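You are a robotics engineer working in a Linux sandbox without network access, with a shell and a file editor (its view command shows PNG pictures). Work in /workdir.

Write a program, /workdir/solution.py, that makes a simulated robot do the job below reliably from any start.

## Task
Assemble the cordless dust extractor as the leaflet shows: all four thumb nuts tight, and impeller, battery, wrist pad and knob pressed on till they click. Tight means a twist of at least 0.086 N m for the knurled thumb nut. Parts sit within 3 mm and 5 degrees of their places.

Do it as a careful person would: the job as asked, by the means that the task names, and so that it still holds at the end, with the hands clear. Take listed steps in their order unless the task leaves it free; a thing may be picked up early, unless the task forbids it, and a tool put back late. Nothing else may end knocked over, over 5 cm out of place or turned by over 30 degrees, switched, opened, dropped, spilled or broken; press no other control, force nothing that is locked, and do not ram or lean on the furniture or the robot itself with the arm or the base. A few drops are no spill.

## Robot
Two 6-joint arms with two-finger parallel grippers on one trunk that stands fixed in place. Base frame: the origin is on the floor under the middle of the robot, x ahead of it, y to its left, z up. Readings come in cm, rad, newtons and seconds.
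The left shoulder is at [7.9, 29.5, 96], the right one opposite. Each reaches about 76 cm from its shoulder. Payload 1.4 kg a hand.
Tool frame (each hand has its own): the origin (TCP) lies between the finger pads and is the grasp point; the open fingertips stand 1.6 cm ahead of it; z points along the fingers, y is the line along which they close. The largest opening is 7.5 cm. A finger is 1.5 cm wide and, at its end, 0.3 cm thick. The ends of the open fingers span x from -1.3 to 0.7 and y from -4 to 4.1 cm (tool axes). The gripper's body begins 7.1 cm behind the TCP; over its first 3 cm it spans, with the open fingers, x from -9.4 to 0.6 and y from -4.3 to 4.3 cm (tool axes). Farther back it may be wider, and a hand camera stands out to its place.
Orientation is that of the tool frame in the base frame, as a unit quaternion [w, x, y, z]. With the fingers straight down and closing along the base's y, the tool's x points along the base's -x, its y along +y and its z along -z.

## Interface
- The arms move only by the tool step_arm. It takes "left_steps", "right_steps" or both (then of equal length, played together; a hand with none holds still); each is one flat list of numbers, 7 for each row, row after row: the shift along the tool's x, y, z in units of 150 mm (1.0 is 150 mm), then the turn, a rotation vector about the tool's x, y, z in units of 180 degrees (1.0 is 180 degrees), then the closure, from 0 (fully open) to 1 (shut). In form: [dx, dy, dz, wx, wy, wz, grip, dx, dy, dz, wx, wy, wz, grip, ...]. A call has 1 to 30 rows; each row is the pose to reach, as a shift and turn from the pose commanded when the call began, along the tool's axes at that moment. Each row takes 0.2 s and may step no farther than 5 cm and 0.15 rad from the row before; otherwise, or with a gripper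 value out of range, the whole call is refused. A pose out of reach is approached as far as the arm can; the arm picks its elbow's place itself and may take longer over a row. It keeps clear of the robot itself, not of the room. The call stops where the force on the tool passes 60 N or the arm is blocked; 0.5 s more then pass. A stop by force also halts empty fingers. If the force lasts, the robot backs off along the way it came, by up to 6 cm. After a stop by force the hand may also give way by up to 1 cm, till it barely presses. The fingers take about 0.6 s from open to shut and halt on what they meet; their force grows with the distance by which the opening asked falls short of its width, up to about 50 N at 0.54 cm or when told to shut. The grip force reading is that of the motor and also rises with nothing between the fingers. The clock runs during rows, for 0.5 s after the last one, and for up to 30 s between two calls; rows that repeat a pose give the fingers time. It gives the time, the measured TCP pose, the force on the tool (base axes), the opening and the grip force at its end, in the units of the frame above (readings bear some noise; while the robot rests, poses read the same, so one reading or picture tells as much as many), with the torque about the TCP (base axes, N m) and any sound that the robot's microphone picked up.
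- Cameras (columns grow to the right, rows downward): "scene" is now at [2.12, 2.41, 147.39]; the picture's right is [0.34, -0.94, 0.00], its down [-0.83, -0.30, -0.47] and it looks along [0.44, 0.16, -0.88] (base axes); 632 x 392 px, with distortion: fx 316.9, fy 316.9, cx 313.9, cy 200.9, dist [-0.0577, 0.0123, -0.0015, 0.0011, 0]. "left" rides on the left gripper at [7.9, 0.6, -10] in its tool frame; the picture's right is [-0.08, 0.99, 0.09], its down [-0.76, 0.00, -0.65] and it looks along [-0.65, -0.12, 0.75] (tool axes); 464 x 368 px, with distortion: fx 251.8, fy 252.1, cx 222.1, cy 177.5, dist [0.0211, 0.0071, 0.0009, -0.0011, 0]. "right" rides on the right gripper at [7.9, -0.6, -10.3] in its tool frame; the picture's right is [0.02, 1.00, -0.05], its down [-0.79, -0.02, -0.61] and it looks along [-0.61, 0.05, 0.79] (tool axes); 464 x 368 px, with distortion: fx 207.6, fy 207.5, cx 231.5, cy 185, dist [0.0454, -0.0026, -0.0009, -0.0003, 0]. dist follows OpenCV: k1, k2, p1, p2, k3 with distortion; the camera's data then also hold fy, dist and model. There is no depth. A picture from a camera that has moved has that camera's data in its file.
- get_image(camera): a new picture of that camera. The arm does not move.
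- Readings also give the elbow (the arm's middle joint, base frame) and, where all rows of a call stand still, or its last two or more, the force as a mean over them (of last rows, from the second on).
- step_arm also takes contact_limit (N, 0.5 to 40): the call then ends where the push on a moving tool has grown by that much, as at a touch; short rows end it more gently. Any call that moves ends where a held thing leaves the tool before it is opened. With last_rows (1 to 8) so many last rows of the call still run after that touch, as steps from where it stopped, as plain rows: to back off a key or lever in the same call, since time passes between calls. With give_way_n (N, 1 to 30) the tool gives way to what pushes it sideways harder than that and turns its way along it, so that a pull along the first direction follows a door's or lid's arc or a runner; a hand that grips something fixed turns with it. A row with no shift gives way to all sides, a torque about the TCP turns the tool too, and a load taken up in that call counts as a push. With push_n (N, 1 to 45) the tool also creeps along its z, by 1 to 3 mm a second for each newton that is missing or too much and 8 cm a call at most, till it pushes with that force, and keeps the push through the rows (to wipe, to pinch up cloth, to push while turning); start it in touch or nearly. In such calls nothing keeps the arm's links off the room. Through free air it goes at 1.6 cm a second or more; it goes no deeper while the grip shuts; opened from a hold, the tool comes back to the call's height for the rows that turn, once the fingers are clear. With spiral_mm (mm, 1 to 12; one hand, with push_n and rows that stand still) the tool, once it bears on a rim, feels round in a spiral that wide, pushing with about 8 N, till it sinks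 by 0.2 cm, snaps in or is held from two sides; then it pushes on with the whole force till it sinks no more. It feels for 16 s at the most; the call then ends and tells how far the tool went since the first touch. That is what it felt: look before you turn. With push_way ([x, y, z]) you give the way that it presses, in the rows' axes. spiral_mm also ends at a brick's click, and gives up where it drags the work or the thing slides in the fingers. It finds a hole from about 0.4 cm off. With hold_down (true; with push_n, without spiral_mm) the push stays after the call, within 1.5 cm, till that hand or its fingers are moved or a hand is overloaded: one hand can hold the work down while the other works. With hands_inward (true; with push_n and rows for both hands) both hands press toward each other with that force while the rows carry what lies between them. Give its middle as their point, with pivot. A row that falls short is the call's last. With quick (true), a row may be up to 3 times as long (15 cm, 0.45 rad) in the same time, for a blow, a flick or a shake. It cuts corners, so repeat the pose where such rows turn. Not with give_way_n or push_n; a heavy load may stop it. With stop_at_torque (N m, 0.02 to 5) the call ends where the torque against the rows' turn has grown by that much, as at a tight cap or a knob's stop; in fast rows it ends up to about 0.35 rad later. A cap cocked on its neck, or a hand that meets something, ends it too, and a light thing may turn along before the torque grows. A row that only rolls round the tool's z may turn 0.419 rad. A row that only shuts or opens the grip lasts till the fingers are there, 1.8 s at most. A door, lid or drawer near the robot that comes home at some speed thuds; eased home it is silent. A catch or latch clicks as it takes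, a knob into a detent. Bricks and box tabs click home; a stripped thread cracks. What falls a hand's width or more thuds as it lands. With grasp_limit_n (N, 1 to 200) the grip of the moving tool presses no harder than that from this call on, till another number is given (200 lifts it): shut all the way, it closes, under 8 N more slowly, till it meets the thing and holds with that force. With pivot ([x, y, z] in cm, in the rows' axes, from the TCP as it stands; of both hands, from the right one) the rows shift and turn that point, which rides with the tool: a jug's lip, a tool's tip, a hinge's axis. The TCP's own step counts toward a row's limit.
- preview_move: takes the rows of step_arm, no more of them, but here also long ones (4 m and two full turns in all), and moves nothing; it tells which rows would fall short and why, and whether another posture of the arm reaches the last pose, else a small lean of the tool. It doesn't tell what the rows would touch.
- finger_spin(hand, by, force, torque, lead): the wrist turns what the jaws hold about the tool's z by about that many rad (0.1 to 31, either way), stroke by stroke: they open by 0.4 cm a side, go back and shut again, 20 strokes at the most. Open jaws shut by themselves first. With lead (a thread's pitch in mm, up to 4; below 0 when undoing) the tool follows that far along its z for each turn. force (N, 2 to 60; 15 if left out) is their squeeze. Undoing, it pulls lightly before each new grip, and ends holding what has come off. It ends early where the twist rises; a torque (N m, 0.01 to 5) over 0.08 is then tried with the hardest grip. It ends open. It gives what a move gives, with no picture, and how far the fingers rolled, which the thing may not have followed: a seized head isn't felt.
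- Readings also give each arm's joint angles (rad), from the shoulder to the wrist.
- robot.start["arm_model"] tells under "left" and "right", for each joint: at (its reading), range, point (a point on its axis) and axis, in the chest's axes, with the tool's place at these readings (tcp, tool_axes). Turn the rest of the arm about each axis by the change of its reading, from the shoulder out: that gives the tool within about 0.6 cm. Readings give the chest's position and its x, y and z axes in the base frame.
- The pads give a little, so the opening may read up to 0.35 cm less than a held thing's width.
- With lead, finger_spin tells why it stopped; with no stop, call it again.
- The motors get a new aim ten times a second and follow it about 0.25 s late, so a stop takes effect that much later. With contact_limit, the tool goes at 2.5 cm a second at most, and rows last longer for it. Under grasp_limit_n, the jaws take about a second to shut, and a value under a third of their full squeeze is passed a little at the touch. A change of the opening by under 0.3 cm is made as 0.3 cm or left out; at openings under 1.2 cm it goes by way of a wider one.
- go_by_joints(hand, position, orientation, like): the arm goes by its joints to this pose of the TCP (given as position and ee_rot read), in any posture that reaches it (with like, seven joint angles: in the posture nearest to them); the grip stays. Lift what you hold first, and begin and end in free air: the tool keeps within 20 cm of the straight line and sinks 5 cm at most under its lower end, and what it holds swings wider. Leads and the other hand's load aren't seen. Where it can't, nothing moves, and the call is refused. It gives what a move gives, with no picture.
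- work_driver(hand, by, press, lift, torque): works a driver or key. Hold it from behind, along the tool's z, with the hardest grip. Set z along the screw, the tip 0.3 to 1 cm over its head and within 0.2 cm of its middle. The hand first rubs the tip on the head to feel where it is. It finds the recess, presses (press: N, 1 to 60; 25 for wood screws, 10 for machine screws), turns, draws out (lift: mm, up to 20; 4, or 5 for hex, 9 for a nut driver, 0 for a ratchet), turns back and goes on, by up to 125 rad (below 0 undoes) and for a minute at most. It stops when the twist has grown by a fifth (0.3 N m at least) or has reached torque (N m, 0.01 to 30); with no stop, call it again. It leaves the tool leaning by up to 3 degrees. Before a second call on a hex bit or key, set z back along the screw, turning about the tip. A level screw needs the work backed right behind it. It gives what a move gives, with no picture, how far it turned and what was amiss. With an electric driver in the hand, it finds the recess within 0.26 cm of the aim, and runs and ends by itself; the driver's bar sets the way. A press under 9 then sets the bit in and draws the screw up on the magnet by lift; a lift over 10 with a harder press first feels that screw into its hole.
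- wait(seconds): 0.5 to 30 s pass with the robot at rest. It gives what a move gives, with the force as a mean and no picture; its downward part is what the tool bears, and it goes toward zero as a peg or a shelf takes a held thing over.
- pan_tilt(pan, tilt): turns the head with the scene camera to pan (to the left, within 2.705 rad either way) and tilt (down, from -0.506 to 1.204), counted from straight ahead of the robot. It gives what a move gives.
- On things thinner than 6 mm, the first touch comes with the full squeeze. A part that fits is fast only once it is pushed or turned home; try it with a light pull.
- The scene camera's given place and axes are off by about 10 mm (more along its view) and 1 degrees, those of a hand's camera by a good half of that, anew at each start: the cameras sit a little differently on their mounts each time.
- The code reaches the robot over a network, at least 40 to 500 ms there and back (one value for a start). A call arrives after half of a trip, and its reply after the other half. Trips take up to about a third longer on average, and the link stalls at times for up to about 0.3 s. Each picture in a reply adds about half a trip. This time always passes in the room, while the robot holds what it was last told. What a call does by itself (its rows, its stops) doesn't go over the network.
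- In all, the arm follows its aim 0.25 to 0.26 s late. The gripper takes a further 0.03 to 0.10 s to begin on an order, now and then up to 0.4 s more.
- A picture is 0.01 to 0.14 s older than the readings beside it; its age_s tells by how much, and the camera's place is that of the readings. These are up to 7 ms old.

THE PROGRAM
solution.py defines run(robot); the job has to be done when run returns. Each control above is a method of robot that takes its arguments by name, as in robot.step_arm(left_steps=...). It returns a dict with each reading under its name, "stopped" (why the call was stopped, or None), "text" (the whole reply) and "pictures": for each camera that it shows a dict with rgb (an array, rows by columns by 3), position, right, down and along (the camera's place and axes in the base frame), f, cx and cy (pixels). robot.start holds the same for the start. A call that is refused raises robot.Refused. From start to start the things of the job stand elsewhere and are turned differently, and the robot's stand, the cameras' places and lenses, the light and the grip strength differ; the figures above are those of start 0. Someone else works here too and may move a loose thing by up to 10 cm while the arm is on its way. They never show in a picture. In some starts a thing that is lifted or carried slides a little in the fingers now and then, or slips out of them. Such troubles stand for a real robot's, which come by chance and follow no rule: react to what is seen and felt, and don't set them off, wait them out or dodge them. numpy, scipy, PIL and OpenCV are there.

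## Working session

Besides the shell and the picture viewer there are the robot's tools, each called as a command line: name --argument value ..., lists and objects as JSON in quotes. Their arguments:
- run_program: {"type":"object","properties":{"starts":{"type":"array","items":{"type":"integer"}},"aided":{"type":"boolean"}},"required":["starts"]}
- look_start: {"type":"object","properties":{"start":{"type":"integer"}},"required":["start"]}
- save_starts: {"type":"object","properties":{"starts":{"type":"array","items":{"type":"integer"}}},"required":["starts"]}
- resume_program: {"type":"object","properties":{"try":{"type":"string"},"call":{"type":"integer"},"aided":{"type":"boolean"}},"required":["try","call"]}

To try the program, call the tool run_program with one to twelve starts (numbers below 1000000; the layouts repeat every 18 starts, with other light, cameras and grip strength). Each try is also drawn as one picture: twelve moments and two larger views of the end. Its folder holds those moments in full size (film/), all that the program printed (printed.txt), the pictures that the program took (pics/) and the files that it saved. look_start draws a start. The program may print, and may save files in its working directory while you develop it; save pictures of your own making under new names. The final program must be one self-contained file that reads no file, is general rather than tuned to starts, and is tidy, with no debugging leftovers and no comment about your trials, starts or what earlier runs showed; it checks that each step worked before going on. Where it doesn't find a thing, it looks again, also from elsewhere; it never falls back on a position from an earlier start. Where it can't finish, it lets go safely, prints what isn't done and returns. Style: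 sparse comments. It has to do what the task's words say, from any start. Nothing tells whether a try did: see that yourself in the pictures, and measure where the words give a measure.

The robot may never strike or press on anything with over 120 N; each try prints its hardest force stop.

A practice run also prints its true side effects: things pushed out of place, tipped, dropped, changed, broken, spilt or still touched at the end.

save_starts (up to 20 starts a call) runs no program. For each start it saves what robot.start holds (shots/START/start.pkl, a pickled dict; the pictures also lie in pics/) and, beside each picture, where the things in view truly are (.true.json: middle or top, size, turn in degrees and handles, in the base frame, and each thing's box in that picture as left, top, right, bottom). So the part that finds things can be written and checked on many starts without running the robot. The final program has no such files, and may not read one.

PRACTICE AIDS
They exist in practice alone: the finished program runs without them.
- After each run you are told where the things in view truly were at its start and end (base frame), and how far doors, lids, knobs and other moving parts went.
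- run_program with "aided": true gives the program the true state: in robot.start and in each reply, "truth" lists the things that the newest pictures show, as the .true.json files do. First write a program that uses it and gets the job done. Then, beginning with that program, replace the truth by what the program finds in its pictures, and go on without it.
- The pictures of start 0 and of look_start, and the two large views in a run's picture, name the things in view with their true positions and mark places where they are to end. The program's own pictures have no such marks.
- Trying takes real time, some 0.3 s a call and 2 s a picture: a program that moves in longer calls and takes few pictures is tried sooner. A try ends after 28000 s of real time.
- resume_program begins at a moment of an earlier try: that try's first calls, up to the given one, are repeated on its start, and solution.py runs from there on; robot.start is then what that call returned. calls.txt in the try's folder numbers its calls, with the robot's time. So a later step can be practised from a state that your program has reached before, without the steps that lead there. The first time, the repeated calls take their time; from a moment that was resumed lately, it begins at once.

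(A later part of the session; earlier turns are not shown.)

run_program --starts '[72,76,81,85,86,88,78,82]' --aided true

```text
start 72: the program ran to its end; ended at 2120 s after 1053 calls; force stops 0; side effects: none; picture: runs/033_start72/film.png
truly, at the start (base frame, cm): extractor chassis middle [50.2, 4.1, 78.0], turned -92.0 degrees; rubber damper middle [50.7, 29.8, 75.5], turned 84.0 degrees; rubber damper middle [31.0, 25.0, 74.6], turned -59.0 degrees; rubber damper middle [43.3, -9.0, 75.5], turned 15.0 degrees; rubber damper middle [34.7, -5.7, 74.6], turned -88.0 degrees; fan frame middle [57.1, 20.5, 76.2], turned -74.0 degrees; extractor hood middle [48.1, 43.1, 79.1], turned 150.0 degrees; pleated filter middle [58.2, -13.2, 76.1], turned 130.0 degrees; top grille middle [59.0, -27.9, 76.0], turned 100.0 degrees; fan impeller middle [47.4, 19.0, 76.6], turned 89.0 degrees; knurled thumb nut middle [34.4, -2.3, 75.0], turned -80.0 degrees; knurled thumb nut middle [48.8, -34.9, 75.6], turned 55.0 degrees; knurled thumb nut middle [43.7, -17.9, 75.6], turned 1.0 degrees; knurled thumb nut middle [44.3, -29.6, 75.6], turned 130.0 degrees; battery pack middle [30.8, 32.4, 75.0], turned 108.0 degrees; wrist pad middle [35.2, -22.6, 76.5], turned 79.0 degrees
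truly, at the end (base frame, cm): extractor chassis middle [46.1, 6.0, 78.0], turned -99.0 degrees; rubber damper middle [52.7, 8.6, 77.4], turned -54.0 degrees; fan frame middle [48.6, 5.6, 79.1], turned -98.0 degrees; extractor hood middle [48.6, 5.5, 80.6], turned 81.0 degrees; pleated filter middle [48.6, 5.5, 83.5], turned 82.0 degrees; top grille middle [48.5, 5.5, 85.2], turned 171.0 degrees; fan impeller middle [48.6, 5.6, 80.0], turned 74.0 degrees; knurled thumb nut middle [44.6, 2.6, 81.0], turned -24.0 degrees; knurled thumb nut middle [45.6, 9.6, 81.0], turned 87.0 degrees; knurled thumb nut middle [52.7, 8.6, 81.0], turned -54.0 degrees; knurled thumb nut middle [51.6, 1.5, 81.0], turned 96.0 degrees; wrist pad middle [40.2, 8.9, 78.2], turned 81.0 degrees; speed knob middle [39.2, 2.3, 77.4], turned -70.0 degrees

start 76: the program ran to its end; ended at 783 s after 372 calls; force stops 0; side effects: none; picture: runs/033_start76/film.png
truly, at the start (base frame, cm): extractor chassis middle [34.2, 5.1, 77.3], turned 89.0 degrees; rubber damper middle [40.6, 39.7, 74.8], turned -140.0 degrees; rubber damper middle [37.0, 41.1, 73.9], turned 75.0 degrees; rubber damper middle [19.3, 18.6, 73.9], turned 134.0 degrees; rubber damper middle [19.5, 14.1, 73.9], turned 136.0 degrees; fan frame middle [41.9, 19.5, 75.5], turned 168.0 degrees; extractor hood middle [43.9, 31.3, 78.5], turned 87.0 degrees; pleated filter middle [44.9, -12.7, 75.4], turned -74.0 degrees; top grille middle [41.7, -30.0, 75.3], turned 89.0 degrees; fan impeller middle [29.2, 23.4, 75.9], turned 67.0 degrees; knurled thumb nut middle [22.7, -9.4, 74.9], turned -133.0 degrees; knurled thumb nut middle [20.5, -36.7, 74.9], turned 82.0 degrees; knurled thumb nut middle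 [28.0, -27.4, 74.9], turned -20.0 degrees; knurled thumb nut middle [20.9, -33.4, 74.9], turned 106.0 degrees; battery pack middle [22.9, 35.9, 75.2], turned -65.0 degrees; wrist pad middle [29.9, -33.9, 76.0], turned 51.0 degrees
truly, at the end (base frame, cm): extractor chassis middle [34.1, 5.1, 77.3], turned 89.0 degrees; rubber damper middle [27.9, 1.6, 76.7], turned 98.0 degrees; rubber damper middle [35.1, 1.5, 76.7], turned -73.0 degrees; rubber damper middle [35.2, 8.7, 76.7], turned 42.0 degrees; rubber damper middle [19.7, 12.6, 73.9], turned 133.0 degrees; fan frame middle [41.9, 19.4, 75.5], turned 168.0 degrees; extractor hood middle [43.9, 31.2, 78.5], turned 87.0 degrees; pleated filter middle [45.0, -12.8, 75.4], turned -73.0 degrees; top grille middle [41.8, -30.1, 75.3], turned 89.0 degrees; fan impeller middle [29.2, 23.4, 75.9], turned 66.0 degrees; knurled thumb nut middle [22.7, -9.5, 74.9], turned -133.0 degrees; knurled thumb nut middle [20.5, -36.8, 74.9], turned 82.0 degrees; knurled thumb nut middle [28.0, -27.5, 74.9], turned -20.0 degrees; knurled thumb nut middle [21.0, -33.5, 74.9], turned 106.0 degrees; battery pack middle [22.9, 35.9, 75.2], turned -65.0 degrees; wrist pad middle [29.9, -33.9, 76.0], turned 51.0 degrees
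failed 3 the fingers missed the damper

start 81: the program ran to its end; ended at 2453 s after 991 calls; force stops 1, the hardest at 60 N; side effects: none; picture: runs/033_start81/film.png
truly, at the start (base frame, cm): extractor chassis middle [39.8, 0.8, 78.0], turned -94.0 degrees; rubber damper middle [29.7, 40.1, 75.6], turned 137.0 degrees; rubber damper middle [32.4, 29.0, 75.6], turned -86.0 degrees; rubber damper middle [26.5, -5.2, 75.6], turned -4.0 degrees; rubber damper middle [28.1, 18.0, 75.6], turned -101.0 degrees; fan frame middle [47.3, 18.0, 76.3], turned 81.0 degrees; extractor hood middle [48.2, 33.3, 79.3], turned -165.0 degrees; pleated filter middle [43.3, -15.2, 76.2], turned -143.0 degrees; top grille middle [43.7, -31.7, 76.1], turned 92.0 degrees; fan impeller middle [36.3, 13.5, 76.6], turned 148.0 degrees; knurled thumb nut middle [22.5, 4.3, 75.0], turned 88.0 degrees; knurled thumb nut middle [23.7, -34.8, 75.7], turned -64.0 degrees; knurled thumb nut middle [30.6, -19.1, 75.7], turned 55.0 degrees; battery pack middle [22.5, 37.4, 75.1], turned 59.0 degrees; wrist pad middle [30.4, -26.3, 76.8], turned -7.0 degrees; speed knob middle [33.3, -11.4, 75.8], turned -69.0 degrees
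truly, at the end (base frame, cm): extractor chassis middle [41.6, 3.7, 78.0], turned -69.0 degrees; rubber damper middle [42.0, 0.0, 77.5], turned 125.0 degrees; rubber damper middle [39.5, 6.7, 77.5], turned 49.0 degrees; rubber damper middle [48.7, 2.6, 77.5], turned -90.0 degrees; fan frame middle [44.1, 4.6, 79.2], turned 111.0 degrees; extractor hood middle [48.3, 33.3, 79.3], turned -165.0 degrees; pleated filter middle [43.4, -15.2, 76.2], turned -143.0 degrees; top grille middle [43.7, -31.7, 76.1], turned 92.0 degrees; fan impeller middle [44.1, 4.6, 80.0], turned 166.0 degrees; knurled thumb nut middle [46.1, 9.3, 81.1], turned -150.0 degrees; knurled thumb nut middle [46.4, 2.9, 79.9], turned 139.0 degrees; knurled thumb nut middle [39.4, 6.7, 81.1], turned 56.0 degrees; knurled thumb nut middle [48.7, 2.6, 81.2], turned 58.0 degrees; battery pack middle [22.5, 37.4, 75.1], turned 59.0 degrees; wrist pad middle [30.5, -26.3, 76.8], turned -7.0 degrees; speed knob middle [33.3, -11.4, 75.8], turned -69.0 degrees
failed 7 dev deadline
failed 8 dev deadline
failed 9 the thumb nut is not where it was

start 85: the program ran to its end; ended at 2086 s after 1011 calls; force stops 0; side effects: none; picture: runs/033_start85/film.png
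truly, at the start (base frame, cm): extractor chassis middle [33.5, 13.0, 77.4], turned -83.0 degrees; rubber damper middle [27.0, 46.7, 75.0], turned -141.0 degrees; rubber damper middle [20.1, 40.7, 75.0], turned -12.0 degrees; rubber damper middle [20.6, 11.8, 75.0], turned -155.0 degrees; rubber damper middle [18.7, 30.6, 75.0], turned -161.0 degrees; fan frame middle [39.8, 31.0, 75.7], turned -144.0 degrees; extractor hood middle [36.9, 43.2, 78.7], turned 105.0 degrees; pleated filter middle [40.9, -1.9, 75.6], turned -129.0 degrees; top grille middle [44.9, -17.9, 75.5], turned -89.0 degrees; fan impeller middle [29.3, 29.1, 76.0], turned 102.0 degrees; knurled thumb nut middle [30.0, -1.3, 75.1], turned -12.0 degrees; knurled thumb nut middle [17.0, 6.5, 74.4], turned 90.0 degrees; knurled thumb nut middle [25.5, -15.2, 75.1], turned -30.0 degrees; knurled thumb nut middle [23.3, -10.0, 75.1], turned 159.0 degrees; battery pack middle [35.7, 54.1, 75.1], turned -150.0 degrees; wrist pad middle [32.8, -16.9, 76.2], turned 99.0 degrees
truly, at the end (base frame, cm): extractor chassis middle [33.8, 12.6, 77.4], turned -85.0 degrees; extractor hood middle [36.4, 12.8, 80.1], turned 95.0 degrees; pleated filter middle [36.3, 12.9, 83.0], turned -85.0 degrees; top grille middle [36.3, 12.8, 84.7], turned -85.0 degrees; wrist pad middle [27.5, 14.1, 77.6], turned 95.0 degrees; speed knob middle [28.0, 7.5, 76.8], turned 164.0 degrees; extractor lesson board middle [33.0, 13.0, 74.3], turned -83.0 degrees
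failed 9 dev deadline

start 86: the program ran to its end; ended at 2526 s after 1154 calls; force stops 0; side effects: none; picture: runs/033_start86/film.png
truly, at the start (base frame, cm): extractor chassis middle [47.7, 4.2, 77.5], turned -85.0 degrees; rubber damper middle [30.5, 27.0, 74.1], turned -65.0 degrees; rubber damper middle [35.0, 34.8, 75.0], turned -161.0 degrees; rubber damper middle [32.9, -1.1, 75.0], turned -61.0 degrees; rubber damper middle [38.1, 15.4, 75.0], turned 168.0 degrees; fan frame middle [55.1, 19.5, 75.8], turned 111.0 degrees; extractor hood middle [53.2, 40.1, 78.7], turned -57.0 degrees; pleated filter middle [50.9, -14.3, 75.6], turned 28.0 degrees; top grille middle [51.6, -30.6, 75.6], turned 78.0 degrees; fan impeller middle [44.5, 18.3, 76.1], turned 128.0 degrees; knurled thumb nut middle [32.2, -12.3, 75.2], turned -51.0 degrees; knurled thumb nut middle [29.9, 13.8, 74.5], turned 91.0 degrees; knurled thumb nut middle [33.1, -28.9, 75.2], turned -67.0 degrees; knurled thumb nut middle [43.8, -19.5, 75.2], turned 139.0 degrees; battery pack middle [40.9, 29.4, 75.5], turned -124.0 degrees; wrist pad middle [40.3, -30.2, 76.3], turned 74.0 degrees
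truly, at the end (base frame, cm): extractor chassis middle [43.0, 1.4, 77.5], turned -92.0 degrees; rubber damper middle [49.3, 4.8, 76.9], turned 171.0 degrees; fan frame middle [45.7, 1.3, 78.7], turned 88.0 degrees; extractor hood middle [45.6, 1.3, 80.1], turned -92.0 degrees; pleated filter middle [45.6, 1.4, 83.0], turned -92.0 degrees; top grille middle [45.5, 1.3, 84.8], turned 88.0 degrees; fan impeller middle [45.7, 1.3, 79.5], turned 117.0 degrees; knurled thumb nut middle [49.1, -2.3, 80.6], turned -76.0 degrees; knurled thumb nut middle [41.9, -2.1, 80.6], turned -28.0 degrees; knurled thumb nut middle [49.3, 4.8, 80.6], turned -56.0 degrees; knurled thumb nut middle [42.2, 5.0, 80.6], turned 145.0 degrees; wrist pad middle [36.9, 3.6, 77.7], turned 88.0 degrees; speed knob middle [36.7, -3.0, 76.9], turned 85.0 degrees

start 88: the program ran to its end; ended at 1938 s after 939 calls; force stops 0; side effects: none; picture: runs/033_start88/film.png
truly, at the start (base frame, cm): extractor chassis middle [56.3, -3.0, 78.3], turned 88.0 degrees; rubber damper middle [35.8, 27.1, 75.8], turned 100.0 degrees; rubber damper middle [36.3, 7.0, 75.8], turned 55.0 degrees; rubber damper middle [43.0, -16.0, 75.8], turned 44.0 degrees; fan frame middle [57.3, 15.8, 76.6], turned -117.0 degrees; extractor hood middle [55.9, 37.0, 79.3], turned -149.0 degrees; pleated filter middle [59.0, -19.2, 76.4], turned -88.0 degrees; top grille middle [62.8, -34.5, 76.4], turned 96.0 degrees; fan impeller middle [36.8, 17.2, 76.9], turned -95.0 degrees; knurled thumb nut middle [37.4, -18.4, 76.0], turned -137.0 degrees; knurled thumb nut middle [35.5, -23.4, 75.3], turned 98.0 degrees; knurled thumb nut middle [35.9, -38.1, 75.1], turned 156.0 degrees; knurled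 thumb nut middle [42.0, -34.0, 76.0], turned -21.0 degrees; battery pack middle [37.7, 32.2, 76.3], turned 146.0 degrees; wrist pad middle [47.4, -23.4, 77.1], turned 70.0 degrees; speed knob middle [36.8, -5.4, 76.1], turned 55.0 degrees
truly, at the end (base frame, cm): extractor chassis middle [46.0, 1.1, 78.3], turned 96.0 degrees; rubber damper middle [46.6, 4.8, 77.7], turned -81.0 degrees; fan frame middle [43.3, 0.9, 79.5], turned -174.0 degrees; extractor hood middle [43.3, 0.8, 80.9], turned -174.0 degrees; pleated filter middle [43.4, 0.9, 83.8], turned -84.0 degrees; top grille middle [43.3, 0.9, 85.6], turned 96.0 degrees; fan impeller middle [43.3, 0.9, 80.3], turned -112.0 degrees; knurled thumb nut middle [47.3, -2.3, 81.3], turned -151.0 degrees; knurled thumb nut middle [46.5, 4.8, 81.3], turned -88.0 degrees; knurled thumb nut middle [40.2, -3.1, 81.3], turned 153.0 degrees; knurled thumb nut middle [39.4, 4.0, 81.3], turned -37.0 degrees; wrist pad middle [52.3, -0.2, 78.5], turned -84.0 degrees

start 78: the program ran to its end; ended at 2681 s after 1224 calls; force stops 0; side effects: none; picture: runs/033_start78/film.png
truly, at the start (base frame, cm): extractor chassis middle [47.1, 9.7, 78.7], turned 80.0 degrees; rubber damper middle [31.5, 43.7, 76.2], turned 40.0 degrees; rubber damper middle [24.5, 39.1, 75.3], turned 31.0 degrees; rubber damper middle [33.9, 26.5, 76.2], turned -67.0 degrees; rubber damper middle [32.3, 19.4, 76.2], turned -105.0 degrees; fan frame middle [54.3, 28.2, 76.9], turned -91.0 degrees; extractor hood middle [54.1, 50.4, 79.6], turned 124.0 degrees; pleated filter middle [55.2, -5.7, 76.8], turned 115.0 degrees; top grille middle [56.9, -21.4, 76.7], turned 128.0 degrees; fan impeller middle [42.4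, 26.8, 77.3], turned 62.0 degrees; knurled thumb nut middle [32.6, 8.4, 76.3], turned 118.0 degrees; knurled thumb nut middle [34.2, -1.8, 76.3], turned 84.0 degrees; knurled thumb nut middle [31.3, -23.2, 75.4], turned 70.0 degrees; battery pack middle [37.5, 42.3, 76.6], turned -176.0 degrees; wrist pad middle [43.3, -22.1, 77.4], turned 97.0 degrees; speed knob middle [31.6, -10.1, 75.9], turned -96.0 degrees
truly, at the end (base frame, cm): extractor chassis middle [42.4, 10.7, 78.7], turned 89.0 degrees; rubber damper middle [43.5, 14.3, 78.1], turned 44.0 degrees; fan frame middle [39.8, 10.7, 79.8], turned -91.0 degrees; extractor hood middle [39.9, 10.7, 81.3], turned 89.0 degrees; pleated filter middle [39.9, 10.6, 84.2], turned 89.0 degrees; top grille middle [39.9, 10.6, 85.9], turned 179.0 degrees; fan impeller middle [39.9, 10.8, 80.7], turned 36.0 degrees; knurled thumb nut middle [36.3, 14.4, 81.7], turned 154.0 degrees; knurled thumb nut middle [43.3, 7.1, 81.7], turned 85.0 degrees; knurled thumb nut middle [36.2, 7.3, 81.7], turned 104.0 degrees; knurled thumb nut middle [43.5, 14.2, 81.7], turned 94.0 degrees; wrist pad middle [48.6, 8.5, 78.9], turned 89.0 degrees

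start 82: the program ran to its end; ended at 2588 s after 1169 calls; force stops 0; side effects: none; picture: runs/033_start82/film.png
truly, at the start (base frame, cm): extractor chassis middle [54.9, 3.3, 77.2], turned -85.0 degrees; rubber damper middle [44.9, 37.4, 74.7], turned 45.0 degrees; rubber damper middle [49.3, 37.7, 74.7], turned 21.0 degrees; rubber damper middle [37.2, 13.2, 73.8], turned -140.0 degrees; rubber damper middle [37.2, 8.1, 73.8], turned -48.0 degrees; fan frame middle [62.4, 18.5, 75.4], turned 62.0 degrees; extractor hood middle [58.7, 35.7, 78.4], turned 79.0 degrees; pleated filter middle [61.6, -14.1, 75.3], turned 165.0 degrees; top grille middle [63.8, -29.0, 75.2], turned 91.0 degrees; fan impeller middle [51.2, 19.6, 75.8], turned -55.0 degrees; knurled thumb nut middle [42.3, -15.7, 74.8], turned -62.0 degrees; knurled thumb nut middle [53.0, -8.8, 74.8], turned 87.0 degrees; knurled thumb nut middle [37.6, -18.9, 73.9], turned 43.0 degrees; knurled thumb nut middle [53.5, -23.0, 74.8], turned -29.0 degrees; battery pack middle [47.2, 29.0, 75.1], turned 123.0 degrees; wrist pad middle [49.0, -28.3, 75.9], turned -112.0 degrees
truly, at the end (base frame, cm): extractor chassis middle [50.6, 7.0, 77.2], turned -94.0 degrees; fan frame middle [53.2, 6.8, 78.3], turned 86.0 degrees; extractor hood middle [53.2, 6.7, 79.8], turned 86.0 degrees; pleated filter middle [53.2, 6.8, 82.7], turned 86.0 degrees; top grille middle [53.2, 6.7, 84.4], turned 86.0 degrees; fan impeller middle [53.2, 6.8, 79.1], turned -70.0 degrees; knurled thumb nut middle [56.5, 2.9, 80.3], turned -50.0 degrees; knurled thumb nut middle [57.0, 10.0, 80.2], turned 50.0 degrees; wrist pad middle [44.6, 9.4, 77.3], turned -94.0 degrees; speed knob middle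 [44.1, 2.8, 76.5], turned -5.0 degrees
failed 6 dev deadline
failed 7 dev deadline
failed 8 dev deadline
failed 9 dev deadline
```

```bash
cd /workdir; dev/sm 033; ls runs/033_start72; cat runs/033_start72/printed.txt | head; grep -h FINAL runs/033_*/out.txt | sed 's/ mm//g' | cut -c1-620
```

```text
72 (0) |0@79 R35ddd L15dd L15.|1@193 L20.|2@225 R20.|3@269 R30.|4@311 L25.|5@349 L20.|6@385 R30 lu6.TT|7@715 R25 lu6.T [1045 stopped in row 18 (right hand): held thing]T|8@1085 R30 lu6.TT|9@1410 su R40 > seek R20 lu5.TT|10@1756 L5.|11@1813 R28.|12@1858 R25. lu6. lu5.|13@1974 L11.|14@2015 R30 lu6.|15@2076 R30. END@2119 real 5610
76 (4) |0@85 L5.|1@156 L20..|2@215 L20 [250 fingers misseddamper] seek L25 > L9.|3@376 L20 lu9 [505 hand not come to rest over aim] L25 lu9 [641 hand not come to rest over aim] L20 lu5 [720 fingers misseddamper] seek L25 [782 fingers misseddamper] FAILED
78 (6) |0@88 L15.|1@147 L15ddd L10.|2@211 L10.|3@261 L5.|4@308 L15.|5@359 L15.|6@407 R15 > L15ddddddd L15.TT|7@831 L6.TT|8@1156 R15.TTT|9@1508 L30.TT|10@1853 L15 [1858 battery not where was] seek L15. tips askew [1954 batterydid not click] L34.|11@2018 R30..|12@2126 seek su L20 > seek su R30 > seek su R40 [2255 knob not where was] seek su R40 > seek su R40 > seek L25.|13@2422 L16.|14@2478 R30 lu7.|15@2553 R26 lu7... END@2680 real 5995
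81 (9) |0@83 L15.|1@157 L20.|2@203 L15.|3@246 R25.|4@299 L20. [335 stopped in row 6 (left hand): force on too] > L14.|5@390 L15.|6@441 R15.T [545 fingers missed a thumb nut]T|7@769 R25 lu7. askew [852 thumb nut not sit in place] askew seek su R20 [907 thumb nut not where was] askew seek R30 > seek L20.T FAILED|8@1442 askew seek su L15 [1480 thumb nut needs another hold] su R42 [1527 thumb nut not where was] askew seek su L10 > seek su L40 > seek L15 lu5.T FAILED|9@2177 seek su R35 [2330 thumb nut needs another hold] su L10 [2351 thumb nut needs another hold] su R41 [2401 thumb nut not where was] askew seek su R40 [2453 thumb nut not where was] FAILED
82 (10) |0@90 L25.....|1@204 L30...|2@278 L30.|3@331 L35.|4@384 L30 lu5.|5@465 L30 lu5.|6@546 R15 > L30ddd R30 lu5.T FAILED|7@967 R30 lu5.T [1156 fingers missed a thumb nut] [1180 fingers missed a thumb nut] FAILED|8@1364 L30.T FAILED|9@1749 R30 lu7....T FAILED|10@2159 L25.|11@2225 R30.|12@2293 R29...|13@2415 L25.|14@2471 R40.|15@2530 R35. END@2586 real 6749
85 (13) |0@77 L10 [112damper not where was] seek L10.|1@160 L15.|2@202 L20.|3@240 L25 > L14.|4@329 L10.|5@368 L10.|6@410 L10 lu5.TT|7@706 L15 lu5.TT|8@1003 L20 lu5.TT|9@1313 su R35 > seek L10...... askew [1487 thumb nut not sit in place] askew seek su L5 > seek su L40 > seek R20 lu5.T FAILED|10@1852 L23.|11@1886 R25.|12@1929 R25.|13@1970 L10.|14@2007 L10.|15@2041 R30. END@2086 real 4798
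86 (14) |0@89 L25dd L15.|1@193 R20ddd L20.|2@270 L20.|3@322 L25 lu9 [436 hand not come to rest over aim] L20.|4@484 L25.|5@542 L20.|6@591 R20 lu5.TT|7@926 R20 lu5.TT|8@1274 R25 lu5.TT|9@1606 su L5 lu6 > seek su L40 > seek R15 lu5.TT|10@2060 L20.|11@2116 R25.......|12@2303 seek R25.|13@2373 L20.|14@2421 R20.|15@2471 R25. END@2525 real 6464
88 (16) |0@76 L25dddddd R25.|1@167 R15.|2@198 L20.|3@239 L15.|4@270 L25.|5@311 L20.|6@348 L15 > L20ddddddd R20.TT|7@722 R20.TT|8@1019 R15.TT|9@1322 su R40 > seek R25 lu5.TT|10@1665 L30.|11@1710 R15 > L29.|12@1791 L29.|13@1826 L12.|14@1856 R25.|15@1898 R30. END@1938 real 4370
calls.txt
cp_s00.pkl
cp_s01.pkl
cp_s02.pkl
cp_s03.pkl
cp_s04.pkl
cp_s05.pkl
cp_s06.pkl
cp_s07.pkl
cp_s08.pkl
cp_s09.pkl
cp_s10.pkl
cp_s11.pkl
cp_s12.pkl
cp_s13.pkl
cp_s14.pkl
cp_s15.pkl
film
film.png
log.pk
out.txt
pics
printed.txt
solution.py
2119.9 FINAL mper(-0.3 70.9 0.0 y45 t0) mper(-0.3 -0.6 0.0 y45 t0) mper(-71.8 70.9 0.0 y45 t0) mper(-71.8 -0.6 0.0 y45 t0) rame(0.0 -0.7 -0.3 y1 t0) ller(0.0 -0.7 -0.3 y173 t0)  nut(1.0 -0.8 -4.0 y-174 t0)  nut(0.1 -0.4 -4.0 y-165 t0)  nut(-0.3 -0.6 -4.0 y45 t0)  nut(0.2 0.3 -4.0 y75 t0) tery  pad(0.6 -0.8 0.0 y180 t0) knob(1.3 -0.4 -0.0 y29 t0) hood(1.0 -0.5 0.0 y180 t0) lter(1.0 -0.5 0.0 y-179 t0) ille(1.2 -1.5 -1.0 y-90 t0) real 5610
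2680.6 FINAL mper(71.9 -0.6 -0.0 y-45 t0) mper(71.9 -72.1 -0.0 y-45 t0) mper(0.4 -0.6 -0.0 y-45 t0) mper(0.4 -72.1 -0.0 y-45 t0) rame(-0.5 -0.0 -0.3 y-180 t0) ller(0.6 -1.0 -0.3 y-53 t0)  nut(-0.1 0.1 -4.0 y-4 t0)  nut(0.2 -0.1 -4.0 y65 t0)  nut(0.7 -0.4 -4.0 y15 t0)  nut(-0.6 -0.6 -4.0 y5 t0) tery  pad(-0.9 -0.4 -0.0 y0 t0) knob hood(-0.4 -1.0 -0.0 y0 t0) lter(-1.4 -1.0 -0.0 y0 t0) ille(-1.4 -1.0 -1.0 y90 t0) real 5995
2586.9 FINAL mper mper mper mper rame(0.2 0.1 -0.3 y-180 t0) ller(0.2 0.1 -0.3 y24 t0)  nut(1.4 71.5 -4.0 y144 t0)  nut(1.0 -0.0 -3.0 y44 t0)  nut(1.4 0.0 -4.0 y144 t0)  nut(1.0 71.5 -3.0 y44 t0) tery  pad(0.2 0.5 -0.0 y0 t0) knob(0.4 0.1 -0.0 y89 t0) hood(1.2 0.1 -0.0 y-180 t0) lter(0.2 0.1 -0.0 y-180 t0) ille(1.2 0.1 -1.0 y-180 t0) real 6749
2086.1 FINAL mper mper mper mper rame ller  nut  nut  nut  nut tery  pad(-0.4 0.5 0.0 y-180 t0) knob(-0.2 -0.2 -0.0 y-111 t0) hood(0.3 0.1 0.0 y-180 t0) lter(-0.8 -0.8 0.0 y0 t0) ille(0.2 -0.9 -1.0 y0 t0) real 4798
2525.3 FINAL mper(-0.4 71.5 0.0 y-97 t0) mper(-0.4 0.0 0.0 y-97 t0) mper(-71.9 71.5 0.0 y-97 t0) mper(-71.9 0.0 0.0 y-97 t0) rame(0.1 1.0 -0.3 y180 t0) ller(0.1 1.0 -0.3 y-151 t0)  nut(0.1 0.5 -4.0 y-123 t0)  nut(-0.9 0.5 -4.0 y16 t0)  nut(-0.4 0.0 -4.0 y36 t0)  nut(-0.4 -0.0 -4.0 y64 t0) tery  pad(0.1 0.3 0.0 y180 t0) knob(0.2 0.6 -0.0 y177 t0) hood(0.1 0.0 0.0 y0 t0) lter(-0.9 -0.0 0.0 y0 t0) ille(0.1 -1.0 -1.0 y180 t0) real 6464
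1938.1 FINAL mper(71.9 -0.1 0.0 y-177 t0) mper(71.9 -71.6 0.0 y-177 t0) mper(0.4 -0.1 0.0 y-177 t0) mper(0.4 -71.6 0.0 y-177 t0) rame(0.8 1.1 -0.3 y90 t0) ller(0.8 1.1 -0.3 y152 t0)  nut(0.6 0.4 -4.0 y113 t0)  nut(-0.0 0.9 -4.0 y-133 t0)  nut(0.0 0.3 -4.0 y57 t0)  nut(0.5 0.9 -4.0 y176 t0) tery  pad(0.5 0.7 0.0 y180 t0) knob hood(-0.2 1.2 0.0 y90 t0) lter(0.7 0.1 0.0 y180 t0) ille(0.8 1.1 -1.0 y0 t0) real 4370
```

```bash
cd /workdir; cat src/h_hands.py
```

```text
# ---------------------------------------------------------------- picking up, moving and setting down

HANDY = np.array([34, 0])
PLAIN_SIGHT = 100
FIRM = CHASSIS, PAD, KNOB, HOOD


def too_far(chassis):
    return max(apply(chassis, (*BAY, 0))[0] - 46, apply(chassis, (*FAN, 0))[0] - 45, 0)


def burden(chassis):
    return too_far(chassis) + 25 * wrap(yaw_of(chassis) - np.pi / 2, np.pi) ** 2


def remoteness(T):
    return max(min(norm((T[:3, 3] - shoulder(side))[:2]) for side in (1, -1)) - 60, 0)


class Hands(Eyes):
    def move_chassis(self, T):
        for thing in self.things:
            if thing.seat is not None:
                thing.T = T @ thing.seat

    def lose(self, thing, point):
        self.things.remove(thing)
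        self.last_seen[thing.kind] = np.r_[point[:2], self.level + 0.6]

    def miss(self, thing):
        self.lose(thing, thing.middle)
        raise Trouble(f"the {thing.kind.name} is not where it was")

    def assembly(self, kinds):
        """The fitted things of these kinds, and their shape on the chassis."""
        group = [t for t in self.things if t.seat is not None and t.kind in kinds]
        return group, [solid.moved(t.seat) for t in group for solid in t.kind.shape]

    def sight_base(self, view, kinds=FIRM, slack=0.5):
        """Finds where the chassis stands, by the fitted things of these kinds."""
        level = pose(rot_z(yaw_of(self.chassis.T)), (*self.chassis.T[:2, 3], self.level))
        group, shape = self.assembly(kinds)
        others, prior = self.in_the_way(view, self.chassis.middle, *group), spread(slack, 0.05, 0.12, 3 * slack)
        if len(outline(view, shape, self.chassis.T, others)[0]) < PLAIN_SIGHT and self.active.held:
            fit = Fit(view, shape, self.chassis.T, spread(0.1, 0.05, 0.12, 0.5), others, (4, 2, 2), level)
            say("  base hidden", view.n, fit.share, fit.count, showgap(gap(fit.T, level))); dev_fit(view, CHASSIS, fit)  #dev
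            self.move_chassis(fit.T if fit.share > 0.5 else self.chassis.T)
            return
        fit = Fit(view, shape, self.chassis.T, prior, others, (6, 4, 2, 2), level)
        if fit.share < 0.75:
            guesses = [level @ spin(turn * DEG) for turn in (0, -5, 5)]
            other = refine(view, shape, search(view, shape, guesses, prior, others) or fit, prior, others, level)
            fit = other if merit(other) > 1.15 * merit(fit) else fit
        say("  base", view.n, fit.share, fit.count, showgap(gap(fit.T, level))); dev_fit(view, CHASSIS, fit)  #dev
        if fit.share < (0.35 if norm(gap(fit.T, level)[:3]) < 0.4 else 0.55) or fit.count < 25:
            raise Trouble(f"the {kinds[0].name} is not where it was")
        self.move_chassis(fit.T)

    def peek(self, arm, T, kinds):
        """Where the load would hide the chassis from the tool pose T, sights it from beside that pose."""
        shape, boxes = self.assembly(kinds)[1], self.obstacles(arm)

        def shown(tool):
            q = arm.cal.joints(tool, 0.03)
            if q is None or tool is not T and self.clearance(arm, q, arm.width, boxes) < 1:
                return 0
            view = arm.foresee(q)
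            return len(outline(view, shape, self.chassis.T, [view.fingers, (arm.held.kind.shape, tool @ arm.held.grip)])[0])

        if shown(T) < 1.5 * PLAIN_SIGHT:
            beside = max((T, *(shift(*aside) @ T for radius in (6, 10) for aside in ring(radius, 1, n=8))), key=shown)
            say("PEEK", shown(T), shown(beside))  #dev
            self.travel(arm, beside)
            view = self.look(arm)
            self.sight_held(view, arm.held)
            self.sight_base(view, kinds)

    def sight_small(self, view, thing):
        kind, prior = thing.kind, spread(1, 0.03, 0.1, 5 if thing.lying else 0.1)
        fit = search(view, kind.shape, [thing.T], prior, self.in_the_way(view, thing.middle, thing), 18, 2, (5, 3, 2))
        say("  loose", view.n, kind.name, fit and (round(float(fit.share), 2), int(fit.count), showgap(gap(fit.T, thing.T)))); dev_fit(view, kind, fit)  #dev
        screened = box_distances(packed([(self.shelf.T, SHELF.size)]), np.linspace(thing.middle, view.T[:3, 3], 30)).min() < 1
        if screened and not (fit and fit.share > 0.7 and fit.count > 40):
            return
        if not fit or fit.share < (0.42 if thing.lying else 0.5):
            self.miss(thing)
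        T = min(perched(kind, fit.T, fit.eye, packed(self.boxes(thing)), 0.2), default=fit.T,
                key=lambda at: off_line(at[:3, 3], thing.eye, thing.T[:3, 3]) + 0.2 * abs(at[2, 3] - thing.T[2, 3]))
        # A grazing view tells little about how far off the part is.
        ray, back = T[:3, 3] - fit.eye, gap(thing.T, T)[:3]
        weighted = ray * [1, 1, 10]
        thing.T = shift(*ray * (weighted @ back) / (weighted @ ray)) @ T if abs(back[2]) < 0.45 else T

    def sight_large(self, view, thing):
        kind, others, prior = thing.kind, self.in_the_way(view, thing.middle, thing), spread(1, 0.4, 4, 6)
        fit = search(view, kind.shape, [thing.T], prior, others, 18, 2, (5, 3, 2))
        if fit and fit.share < 0.7:
            guesses = [thing.T @ spin(turn * DEG) for turn in range(-14, 15, 7)]
            fit = max(fit, search(view, kind.shape, guesses, prior, others, 45, 5) or fit, key=merit)
        fit = fit and refine(view, kind.shape, fit, prior, others)
        say("  loose", view.n, kind.name, fit and (round(float(fit.share), 2), int(fit.count), showgap(gap(fit.T, thing.T)))); dev_fit(view, kind, fit)  #dev
        if not fit or fit.share < 0.55:
            self.miss(thing)
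        doubt, rest = min(((gap(T, fit.T) @ spread(9, 0.25, 1.3, 90) @ gap(T, fit.T), T)
                           for T in resting(kind, fit.T, fit.eye, self.board.T, 0.5)), key=lambda pair: pair[0])
        thing.T = Fit(view, kind.shape, rest, spread(1, 0.02, 0.3, 5), others, (4, 2, 2)).T if doubt < 9 else fit.T
        say("    rest", doubt, showgap(gap(thing.T, rest)))  #dev

    def sight_held(self, view, thing):
        """Finds how the thing sits in the fingers."""
        kind, T, others = thing.kind, view.tool @ thing.grip, [view.fingers]
        prior = spread(0.5, 0.01, 0.2, 0.1) if kind.small else spread(0.5, 0.04, 1, 2)
        fit = Fit(view, kind.shape, T, prior, others, (6, 4, 2, 2))
        if fit.share < (0.7 if kind.small else 0.85):
            prior = spread(0.5, 0.05, 6, 0.1) if kind.small else spread(0.5, 0.4, 5, 5)
            guesses = [view.tool @ nudge(thing.grip, np.r_[0, 0, 0, 0, turn * DEG, 0]) for turn in (0, -8, 8)]
            other = max(fit, search(view, kind.shape, guesses, prior, others, 20) or fit, key=merit)
            other = other if kind.small else refine(view, kind.shape, other, prior, others, T)
            fit = other if other.share > fit.share + (0.15 if kind.small else 0.05) else fit
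        say("  held", view.n, kind.name, fit.share, fit.count, showgap(gap(inv(view.tool) @ fit.T, thing.grip))); dev_fit(view, kind, fit)  #dev
        if fit.share < (0.28 if norm(gap(fit.T, T)[:3]) < 0.15 else 0.45):
            raise Trouble(f"the {kind.name} has shifted in the fingers")
        thing.T, thing.grip = fit.T, inv(view.tool) @ fit.T

    def line_up(self, arm, sight, point, tolerance):
        """Hovers so that a dip lands a tool point as at the pose that sight gives; gives that pose."""
        spare = 0.0
        for attempt in range(9):
            goal = sight()
            miss, height = arm.landing(goal, point)[0], arm.height(goal, point)
            askew = abs(miss[3:]).max() > (1.5 + 0.2 * attempt) * DEG
            say("  line_up", showgap(miss), "height", height, "elbow", arm.q[2])  #dev
            if (0.25 if arm.held else -0.2) < height < 1.4 and norm(miss[:2]) < tolerance * (1.3 + 0.25 * attempt) and not askew:
                return goal
            spare += 0.2 * (height < 0.25)
            if not 0.25 < height < 1.4 or norm(miss[:2]) > 0.6 or askew:
                arm.hover(goal, point, spare)
            arm.trim(goal, point, tolerance)
        raise Trouble("the hand does not come to rest over its aim")

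    def holds(self, thing, T, rise=None, ways=None, skip=None):
        """The least strain and its tool pose on a thing at T, by (arm, pitch, hold): to take it, or to put it there from rise."""
        kind, options = thing.kind, {}
        boxes = {arm: self.obstacles(arm, thing, skip) for arm in self.arms}
        if ways is None:
            ways = itertools.product(self.arms, PITCHES, [hold for hold in kind.holds if not hold.lift])
        for arm, pitch, hold in ways:
            least, outward = np.inf, (T[:3, 3] - shoulder(arm.side)) * [1, 1, 0] @ T[:3, :3]
            opening = hold.letting_go if rise else hold.opening
            for tool in sorted(kind.turns @ hold.pose(kind.floor, pitch), key=lambda tool: tool[:3, 0] @ outward):
                strain = self.strain(arm, T @ tool, opening, boxes[arm], rise or kind.headroom, limit=least)
                if strain < least:
                    slant = (pitch / DEG - 10) ** 2 / 1200 + bool(rise) * max(abs(pitch / DEG - 5) - 25, 0) / 3
                    least, options[arm, pitch, hold] = strain, (strain + hold.cost + slant, tool)
        return options

    def any_holds(self, thing, skip=None):
        return self.holds(thing, thing.T, None, itertools.product(self.arms, PITCHES, thing.kind.holds), skip)

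    @staticmethod
    def carry(takes, puts):
        """The easiest (strain, arm, hold, tool pose) that suits both ends of a carry."""
        return min(((takes[key][0] + puts[key][0], key[0], key[2], takes[key][1]) for key in takes if key in puts),
                   key=lambda plan: plan[0], default=(np.inf, None, None, None))

    def grasp(self, arm, thing, hold, tool, sight):
        """Shuts the fingers on a thing whose pose sight mends from a view; tool is their pose on it."""
        kind, thing.hold = thing.kind, hold
        say("PICK", kind.name, arm.hand, show(thing.T), "pitch", np.arccos(-(thing.T @ tool)[2, 2]) / DEG, hold.cost); DEV["tag"] = "pick " + kind.name  #dev
        self.travel(arm, above(thing.T @ tool, kind.headroom), hold.opening)
        looks = itertools.count()

        def aim():
            before = thing.T
            sight(self.look(arm))
            if not kind.small and thing.seat is None:
                thing.T = nudge(before, gap(thing.T, before) / max(next(looks), 1))
            q = arm.cal.joints(thing.T @ tool)
            if q is None or self.clearance(arm, q, hold.opening, self.obstacles(arm, thing), True) < -0.1:
                raise Trouble(f"the {kind.name} needs another hold")
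            return thing.T @ tool

        goal = self.line_up(arm, aim, TIPS, 0.05 + (0.04 if kind.small else 0.07) * hold.slack)
        grounded = not kind.floor + hold.lift
        arm.dip(goal, TIPS, 3 * grounded)
        say("  dipped", showgap(gap(arm.tool, goal)))  #dev
        landed = arm.tool
        if grounded:
            thing.T = slide_to(thing.T, thing.T[2, 3] + landed[2, 3] - goal[2, 3], (landed @ arm.cal.mount)[:3, 3])
        arm.grip(0, kind.squeeze)
        say("  gripped", arm.width, arm.reply[arm.hand + "_grasp_force"], showgap(gap(arm.tool, landed)))  #dev
        if not thing.fills(arm.width):
            if kind in (DAMPER, NUT, KNOB):
                self.lose(thing, thing.middle)
            raise Trouble(f"the fingers missed the {kind.name}")
        thing.grip = inv(landed) @ thing.T
        thing.grip[1, 3] -= (thing.grip @ tool)[1, 3]

    def pick(self, arm, thing, hold, tool):
        sight = self.sight_small if thing.kind.small else self.sight_large
        self.grasp(arm, thing, hold, tool, lambda view: sight(view, thing))
        arm.held = thing
        arm.rise(thing.kind.headroom)

    @staticmethod
    def release(arm, rise):
        thing = arm.held
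        thing.T = arm.tool @ thing.grip
        arm.grip(thing.hold.letting_go)
        arm.held = thing.grip = None
        arm.rise(rise)

    def turned_to_suit(self, arm, T, rise):
        """Of the poses that are alike to T for the held thing, the turn that is easiest on the arm."""
        thing, boxes = arm.held, self.obstacles(arm)
        strains = [self.strain(arm, T @ turn @ inv(thing.grip), thing.hold.letting_go, boxes, rise, 0.4) for turn in thing.kind.turns]
        if min(strains) == np.inf:
            raise Trouble(f"the {thing.kind.name} cannot be put there as it is held")
        return thing.kind.turns[np.argmin(strains)]

    def set_down(self, arm, goal):
        """Lands the tool at goal and lets go."""
        rise = arm.held.kind.headroom
        say("SET DOWN", arm.held.kind.name, show(goal @ arm.held.grip)); DEV["tag"] = "set down"  #dev
        self.travel(arm, shift(z=rise) @ goal)
        arm.glide(shift(z=0.8) @ goal, pace=1.0)
        arm.dip(goal, TIPS, 3)
        self.release(arm, rise)

    def spots(self, thing):
        """Free places on the board for a thing, from the robot's front outward."""
        kind = thing.kind
        radius = norm(np.subtract(kind.size[:2], kind.size[3])) + kind.size[3]
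        points = apply(self.board.T, lattice((-12, 11, 24), (-36, 36, 73), (BOARD.size[2], BOARD.size[2], 1)))
        lane = shift(x=-too_far(self.chassis.T)) @ self.chassis.T, CHASSIS.size
        room = box_distances(packed([*self.boxes(thing)[2:], lane]), points + 0.2 * UP).min(0) - radius
        spots = []
        for point in sorted(points[room > (1.8 if kind.small else 0.8)], key=lambda p: norm(p[:2] - HANDY)):
            if len(spots) < 10 and all(norm(point - spot) > 5.5 for spot in spots):
                spots.append(point)
        return spots

    def put_aside(self, arm):
        thing = arm.held
        for spot, yaw in itertools.product(sorted(self.spots(thing), key=lambda p: norm(p - thing.middle)), (0, 1, 2)):
            with contextlib.suppress(Trouble):
                T = pose(rot_z(yaw_of(thing.T) + yaw), spot)
                goal = T @ self.turned_to_suit(arm, T, thing.kind.headroom) @ inv(thing.grip)
                break
        else:
            raise Trouble(f"there is no free place for the {thing.kind.name}")
        self.set_down(arm, goal)

    def relay(self, thing, puts, limit=np.inf):
        """Moves a thing to a free place, if it can be to one from which it can be taken as one of puts asks.
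        Does nothing, and gives False, unless the strain of that is under limit."""
        kind, takes, plans = thing.kind, self.any_holds(thing), []
        takes = dict(sorted(takes.items(), key=lambda item: item[1][0])[:12])
        for spot, yaw in itertools.product(self.spots(thing) if takes else (), np.arange(0, 360 / kind.fold, 30) * DEG):
            T = pose(rot_z(yaw), spot)
            strain, *plan = self.carry(takes, self.holds(thing, T, ways=takes))
            if strain < np.inf:
                otherwise = 80 + norm(spot[:2] - HANDY) if norm(spot - thing.middle) > 8 else np.inf
                onward = min(self.carry(self.holds(thing, T, ways=puts), puts)[0], otherwise)
                plans += [(strain / 2 + onward, *plan, T)] * bool(onward < limit)
        if plans:
            _, arm, hold, tool, T = min(plans, key=lambda plan: plan[0])
            self.pick(arm, thing, hold, tool)
            self.set_down(arm, T @ self.turned_to_suit(arm, T, kind.headroom) @ inv(thing.grip))
        return bool(plans)

    def hindrances(self, thing):
        """The loose neighbours that keep the fingers from a thing."""
        near = [t for t in self.things if t is not thing and t.seat is None and norm(t.middle - thing.middle) < 18]
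        return (t for t in near if self.any_holds(thing, t))

    def stand_up(self, thing):
        """Rights a small part: the fingers take it leaning one way and set it down leaning the other.
        One that lies too awkwardly for that is first moved out."""
        kind, tilt = thing.kind, tilt_of(thing.T)
        foot, top = foot_of(kind, thing.T), np.arctan2(thing.T[1, 2], thing.T[0, 2])
        yaws = np.arange(24) * np.pi / 12
        # Each way of facing the part, with how far its top is then tipped forward.
        facings = [(yaw, s * np.pi) for yaw in yaws[::2] for s in (1, -1)] if tilt > 3 else [(top, tilt), (top + np.pi, -tilt)]
        facings += [(yaw, -lean) for yaw, lean in facings if kind is DAMPER]
        anyhow = [dataclasses.replace(hold, width=1.15 * hold.width, give=0.7) for hold in kind.holds if hold.lift]
        spots, boxes = [tuple(spot) for spot in self.spots(thing)], {arm: self.obstacles(arm, thing) for arm in self.arms}

        def at(hold, point, yaw, pitch):
            return pose(rot_z(yaw), point) @ hold.pose(0, pitch)

        @functools.cache
        def strain(arm, hold, *where):
            return self.strain(arm, at(hold, *where), hold.opening, boxes[arm], kind.headroom) + hold.cost

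        def plans(holds, ways):
            for arm, hold, (facing, lean), before, after in itertools.product(self.arms, holds, ways, PITCHES, PITCHES):
                left, first = lean + before - after, strain(arm, hold, tuple(foot), facing, before)
                upright = abs(left) < 21 * DEG
                if first == np.inf or not upright and abs(abs(left) - np.pi / 2) > 21 * DEG:
                    continue
                for spot, yaw in itertools.product(spots, yaws[::2]):
                    cost = first + strain(arm, hold, spot, yaw, after) + 6 * abs(wrap(left, np.pi / 2)) + abs(before) + abs(after)
                    if cost < np.inf and not upright:
                        cost += 20 + strain(arm, kind.holds[1], spot, yaw, -np.sign(left) * PITCHES[-1] * (holds is not anyhow))
                    if cost < np.inf:
                        yield cost, arm, hold, (foot, facing, before), (spot, yaw, after)

        found = list(plans(kind.holds[1:4:2], facings)) or list(plans(anyhow, [(yaw, np.pi / 2) for yaw in yaws]))
        if not found:
            raise Trouble(f"the tipped {kind.name} cannot be got at")
        cost, arm, hold, source, target = min(found, key=lambda plan: plan[0])
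        say("STAND UP", cost, tilt / DEG, np.array([*source[1:], *target[1:]]) / DEG)  #dev
        self.pick(arm, thing, hold, inv(thing.T) @ at(hold, *source))
        self.set_down(arm, at(hold, *target))
        self.lose(thing, thing.middle)

    def pulls(self, body, handles, skip):
        """Each short, free pull of the chassis or of a loose part: how much it helps, the handle, and the way."""
        hx, hy, _, corner = body.kind.size
        sole = np.vstack([oblong(hx, hy, 0.5, corner=corner), lattice((-hx, hx, 20), (0.6 - hy, hy - 0.6, 25), (0.5, 0.5, 1)),
                          lattice((0.6 - hx, hx - 0.6, 18), (-hy, hy, 2), (0.5, 0.5, 1))])
        load, ill = ([t for t in self.things if t.seat is not None], burden) if body is self.chassis else ([body], remoteness)
        boxes = packed(self.boxes(skip, *load)[2:])
        needed = np.minimum(box_distances(boxes, apply(body.T, sole)).min(1) - 0.15, np.where(boxes[1][:, 0] > 0.3, 2, 1.1))

        def overhang(T):
            return max(0.5, (abs(apply(inv(self.board.T) @ T, sole)[:, :2]) - BOARD.size[:2]).max())

        yield 0, None, None
        for handle, bearing in itertools.product(handles, np.arange(-45, 46, 15) * DEG):
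            T, way = flat(body.T), rot_z(bearing) @ [-1, 0, 0]
            for length in range(1, 7):
                point = apply(T, (*handle.seat[:2, 3], 0))
                lever = point - T[:3, 3]
                T = shift(*point + way) @ spin(np.cross(lever, way)[2] / (hy * hy + lever @ lever)) @ shift(*-point) @ T
                if overhang(T) > overhang(body.T) or (box_distances(boxes, apply(T, sole)).min(1) < np.maximum(needed, 0.3)).any():
                    break
                yield ill(body.T) - ill(T) - 0.1 * length, handle, way * length

    def best_pull(self, body, handles, skip=None):
        return max(self.pulls(body, handles, skip), key=lambda pull: pull[0])

    def rake(self, thing):
        """Draws a flat part nearer with the shut fingertips on top of it; False if that cannot help."""
        hx, hy, top, _ = thing.kind.boxes[0][1]
        seats = [shift(*at) for at in lattice((1.4 - hx, hx - 1.4, 4), (1.4 - hy, hy - 1.4, 4), (top, top, 1))]
        spots = sorted((Thing(SPOT, thing.T @ seat, seat=seat) for seat in seats), key=lambda spot: spot.T[0, 3])[:5]
        takes = {spot: self.holds(spot, spot.T) for spot in spots}
        gain, spot, way = self.best_pull(thing, filter(takes.get, spots))
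        if gain < 1:
            return False
        strain, arm, hold, tool = self.carry(takes[spot], takes[spot])
        say("RAKE", round(strain), spot.seat[:2, 3], way[:2], hold.lean, round(remoteness(thing.T), 1)); DEV["tag"] = "rake"  #dev
        self.travel(arm, above(spot.T @ tool, SPOT.headroom), hold.opening)
        self.sight_large(self.look(arm), thing)
        goal = thing.T @ spot.seat @ tool
        arm.glide(shift(z=0.8) @ goal, pace=1.0)
        arm.dip(goal, TIPS, 4)
        say("  raking", showgap(gap(arm.tool, goal)), arm.q)  #dev
        arm.follow(arm.line(shift(*way) @ arm.tool, 0.3), extra=arm.bearing(2 * unit(way) - 5 * UP, TIPS))
        say("  raked", showgap(gap(arm.tool, goal)), self.look(arm) and truth_of(thing.kind.name))  #dev
        arm.rise(SPOT.headroom)
        thing.T = shift(*way) @ thing.T
        self.take_stock()
        return True

    def drag(self, handle, way):
        """Pulls the chassis by a handle, bit by bit, as long as that helps; False if the handle cannot be got at."""
        def sight(view):
            self.sight_base(view, (*FIRM, FRAME), 1.5)
            handle.T = self.chassis.T @ handle.seat

        handle.T = self.chassis.T @ handle.seat
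        takes, start = self.holds(handle, handle.T), self.chassis.T
        self.move_chassis(shift(*way) @ start)
        _, arm, hold, tool = self.carry(takes, self.holds(handle, self.chassis.T @ handle.seat, ways=takes))
        self.move_chassis(start)
        if arm is None:
            return False
        self.grasp(arm, handle, hold, tool, sight)
        first, handle.grip = arm.tool, None
        for _ in range(7):
            gain, _, way = self.best_pull(self.chassis, [handle])
            if gain < 0.7:
                break
            before = arm.tool
            T = shift(*(gap(before, first)[:3] + unit(way) * min(norm(way), 2.5))[:2]) @ first
            if arm.cal.joints(T, 0.1) is None:
                break
            arm.follow(arm.line(T, 0.4), extra=arm.bearing(3 * unit(way), TIPS))
            self.move_chassis(shift(*gap(arm.tool, before)[:2]) @ self.chassis.T)
            sight(self.look(arm))
            say("DRAG", handle.seat[:2, 3], way, show(self.chassis.T), showgap(gap(arm.tool, T)))  #dev
        arm.relax()
        arm.grip(hold.opening)
        arm.rise(handle.kind.headroom)
        sight(self.look(arm))
        return True

    def draw_near(self):
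        """Slides the chassis toward the robot, by a stud or the impeller's hub, as far as that helps and the way is free."""
        handles = self.assembly([IMPELLER])[0] or [Thing(STUD, None, seat=shift(*at)) for at in STUDS]
        for _ in range(4):
            gain, handle, way = self.best_pull(self.chassis, handles)
            if gain > 2.5:
                if not self.drag(handle, way):
                    return
                continue
            if handles[0].kind is STUD or too_far(self.chassis.T) <= 4.5:
                return
            blocking = [t for t in self.things if t.seat is None and self.best_pull(self.chassis, handles, t)[0] > 3]
            if not blocking or not self.relay(blocking[0], {}):
                return
```

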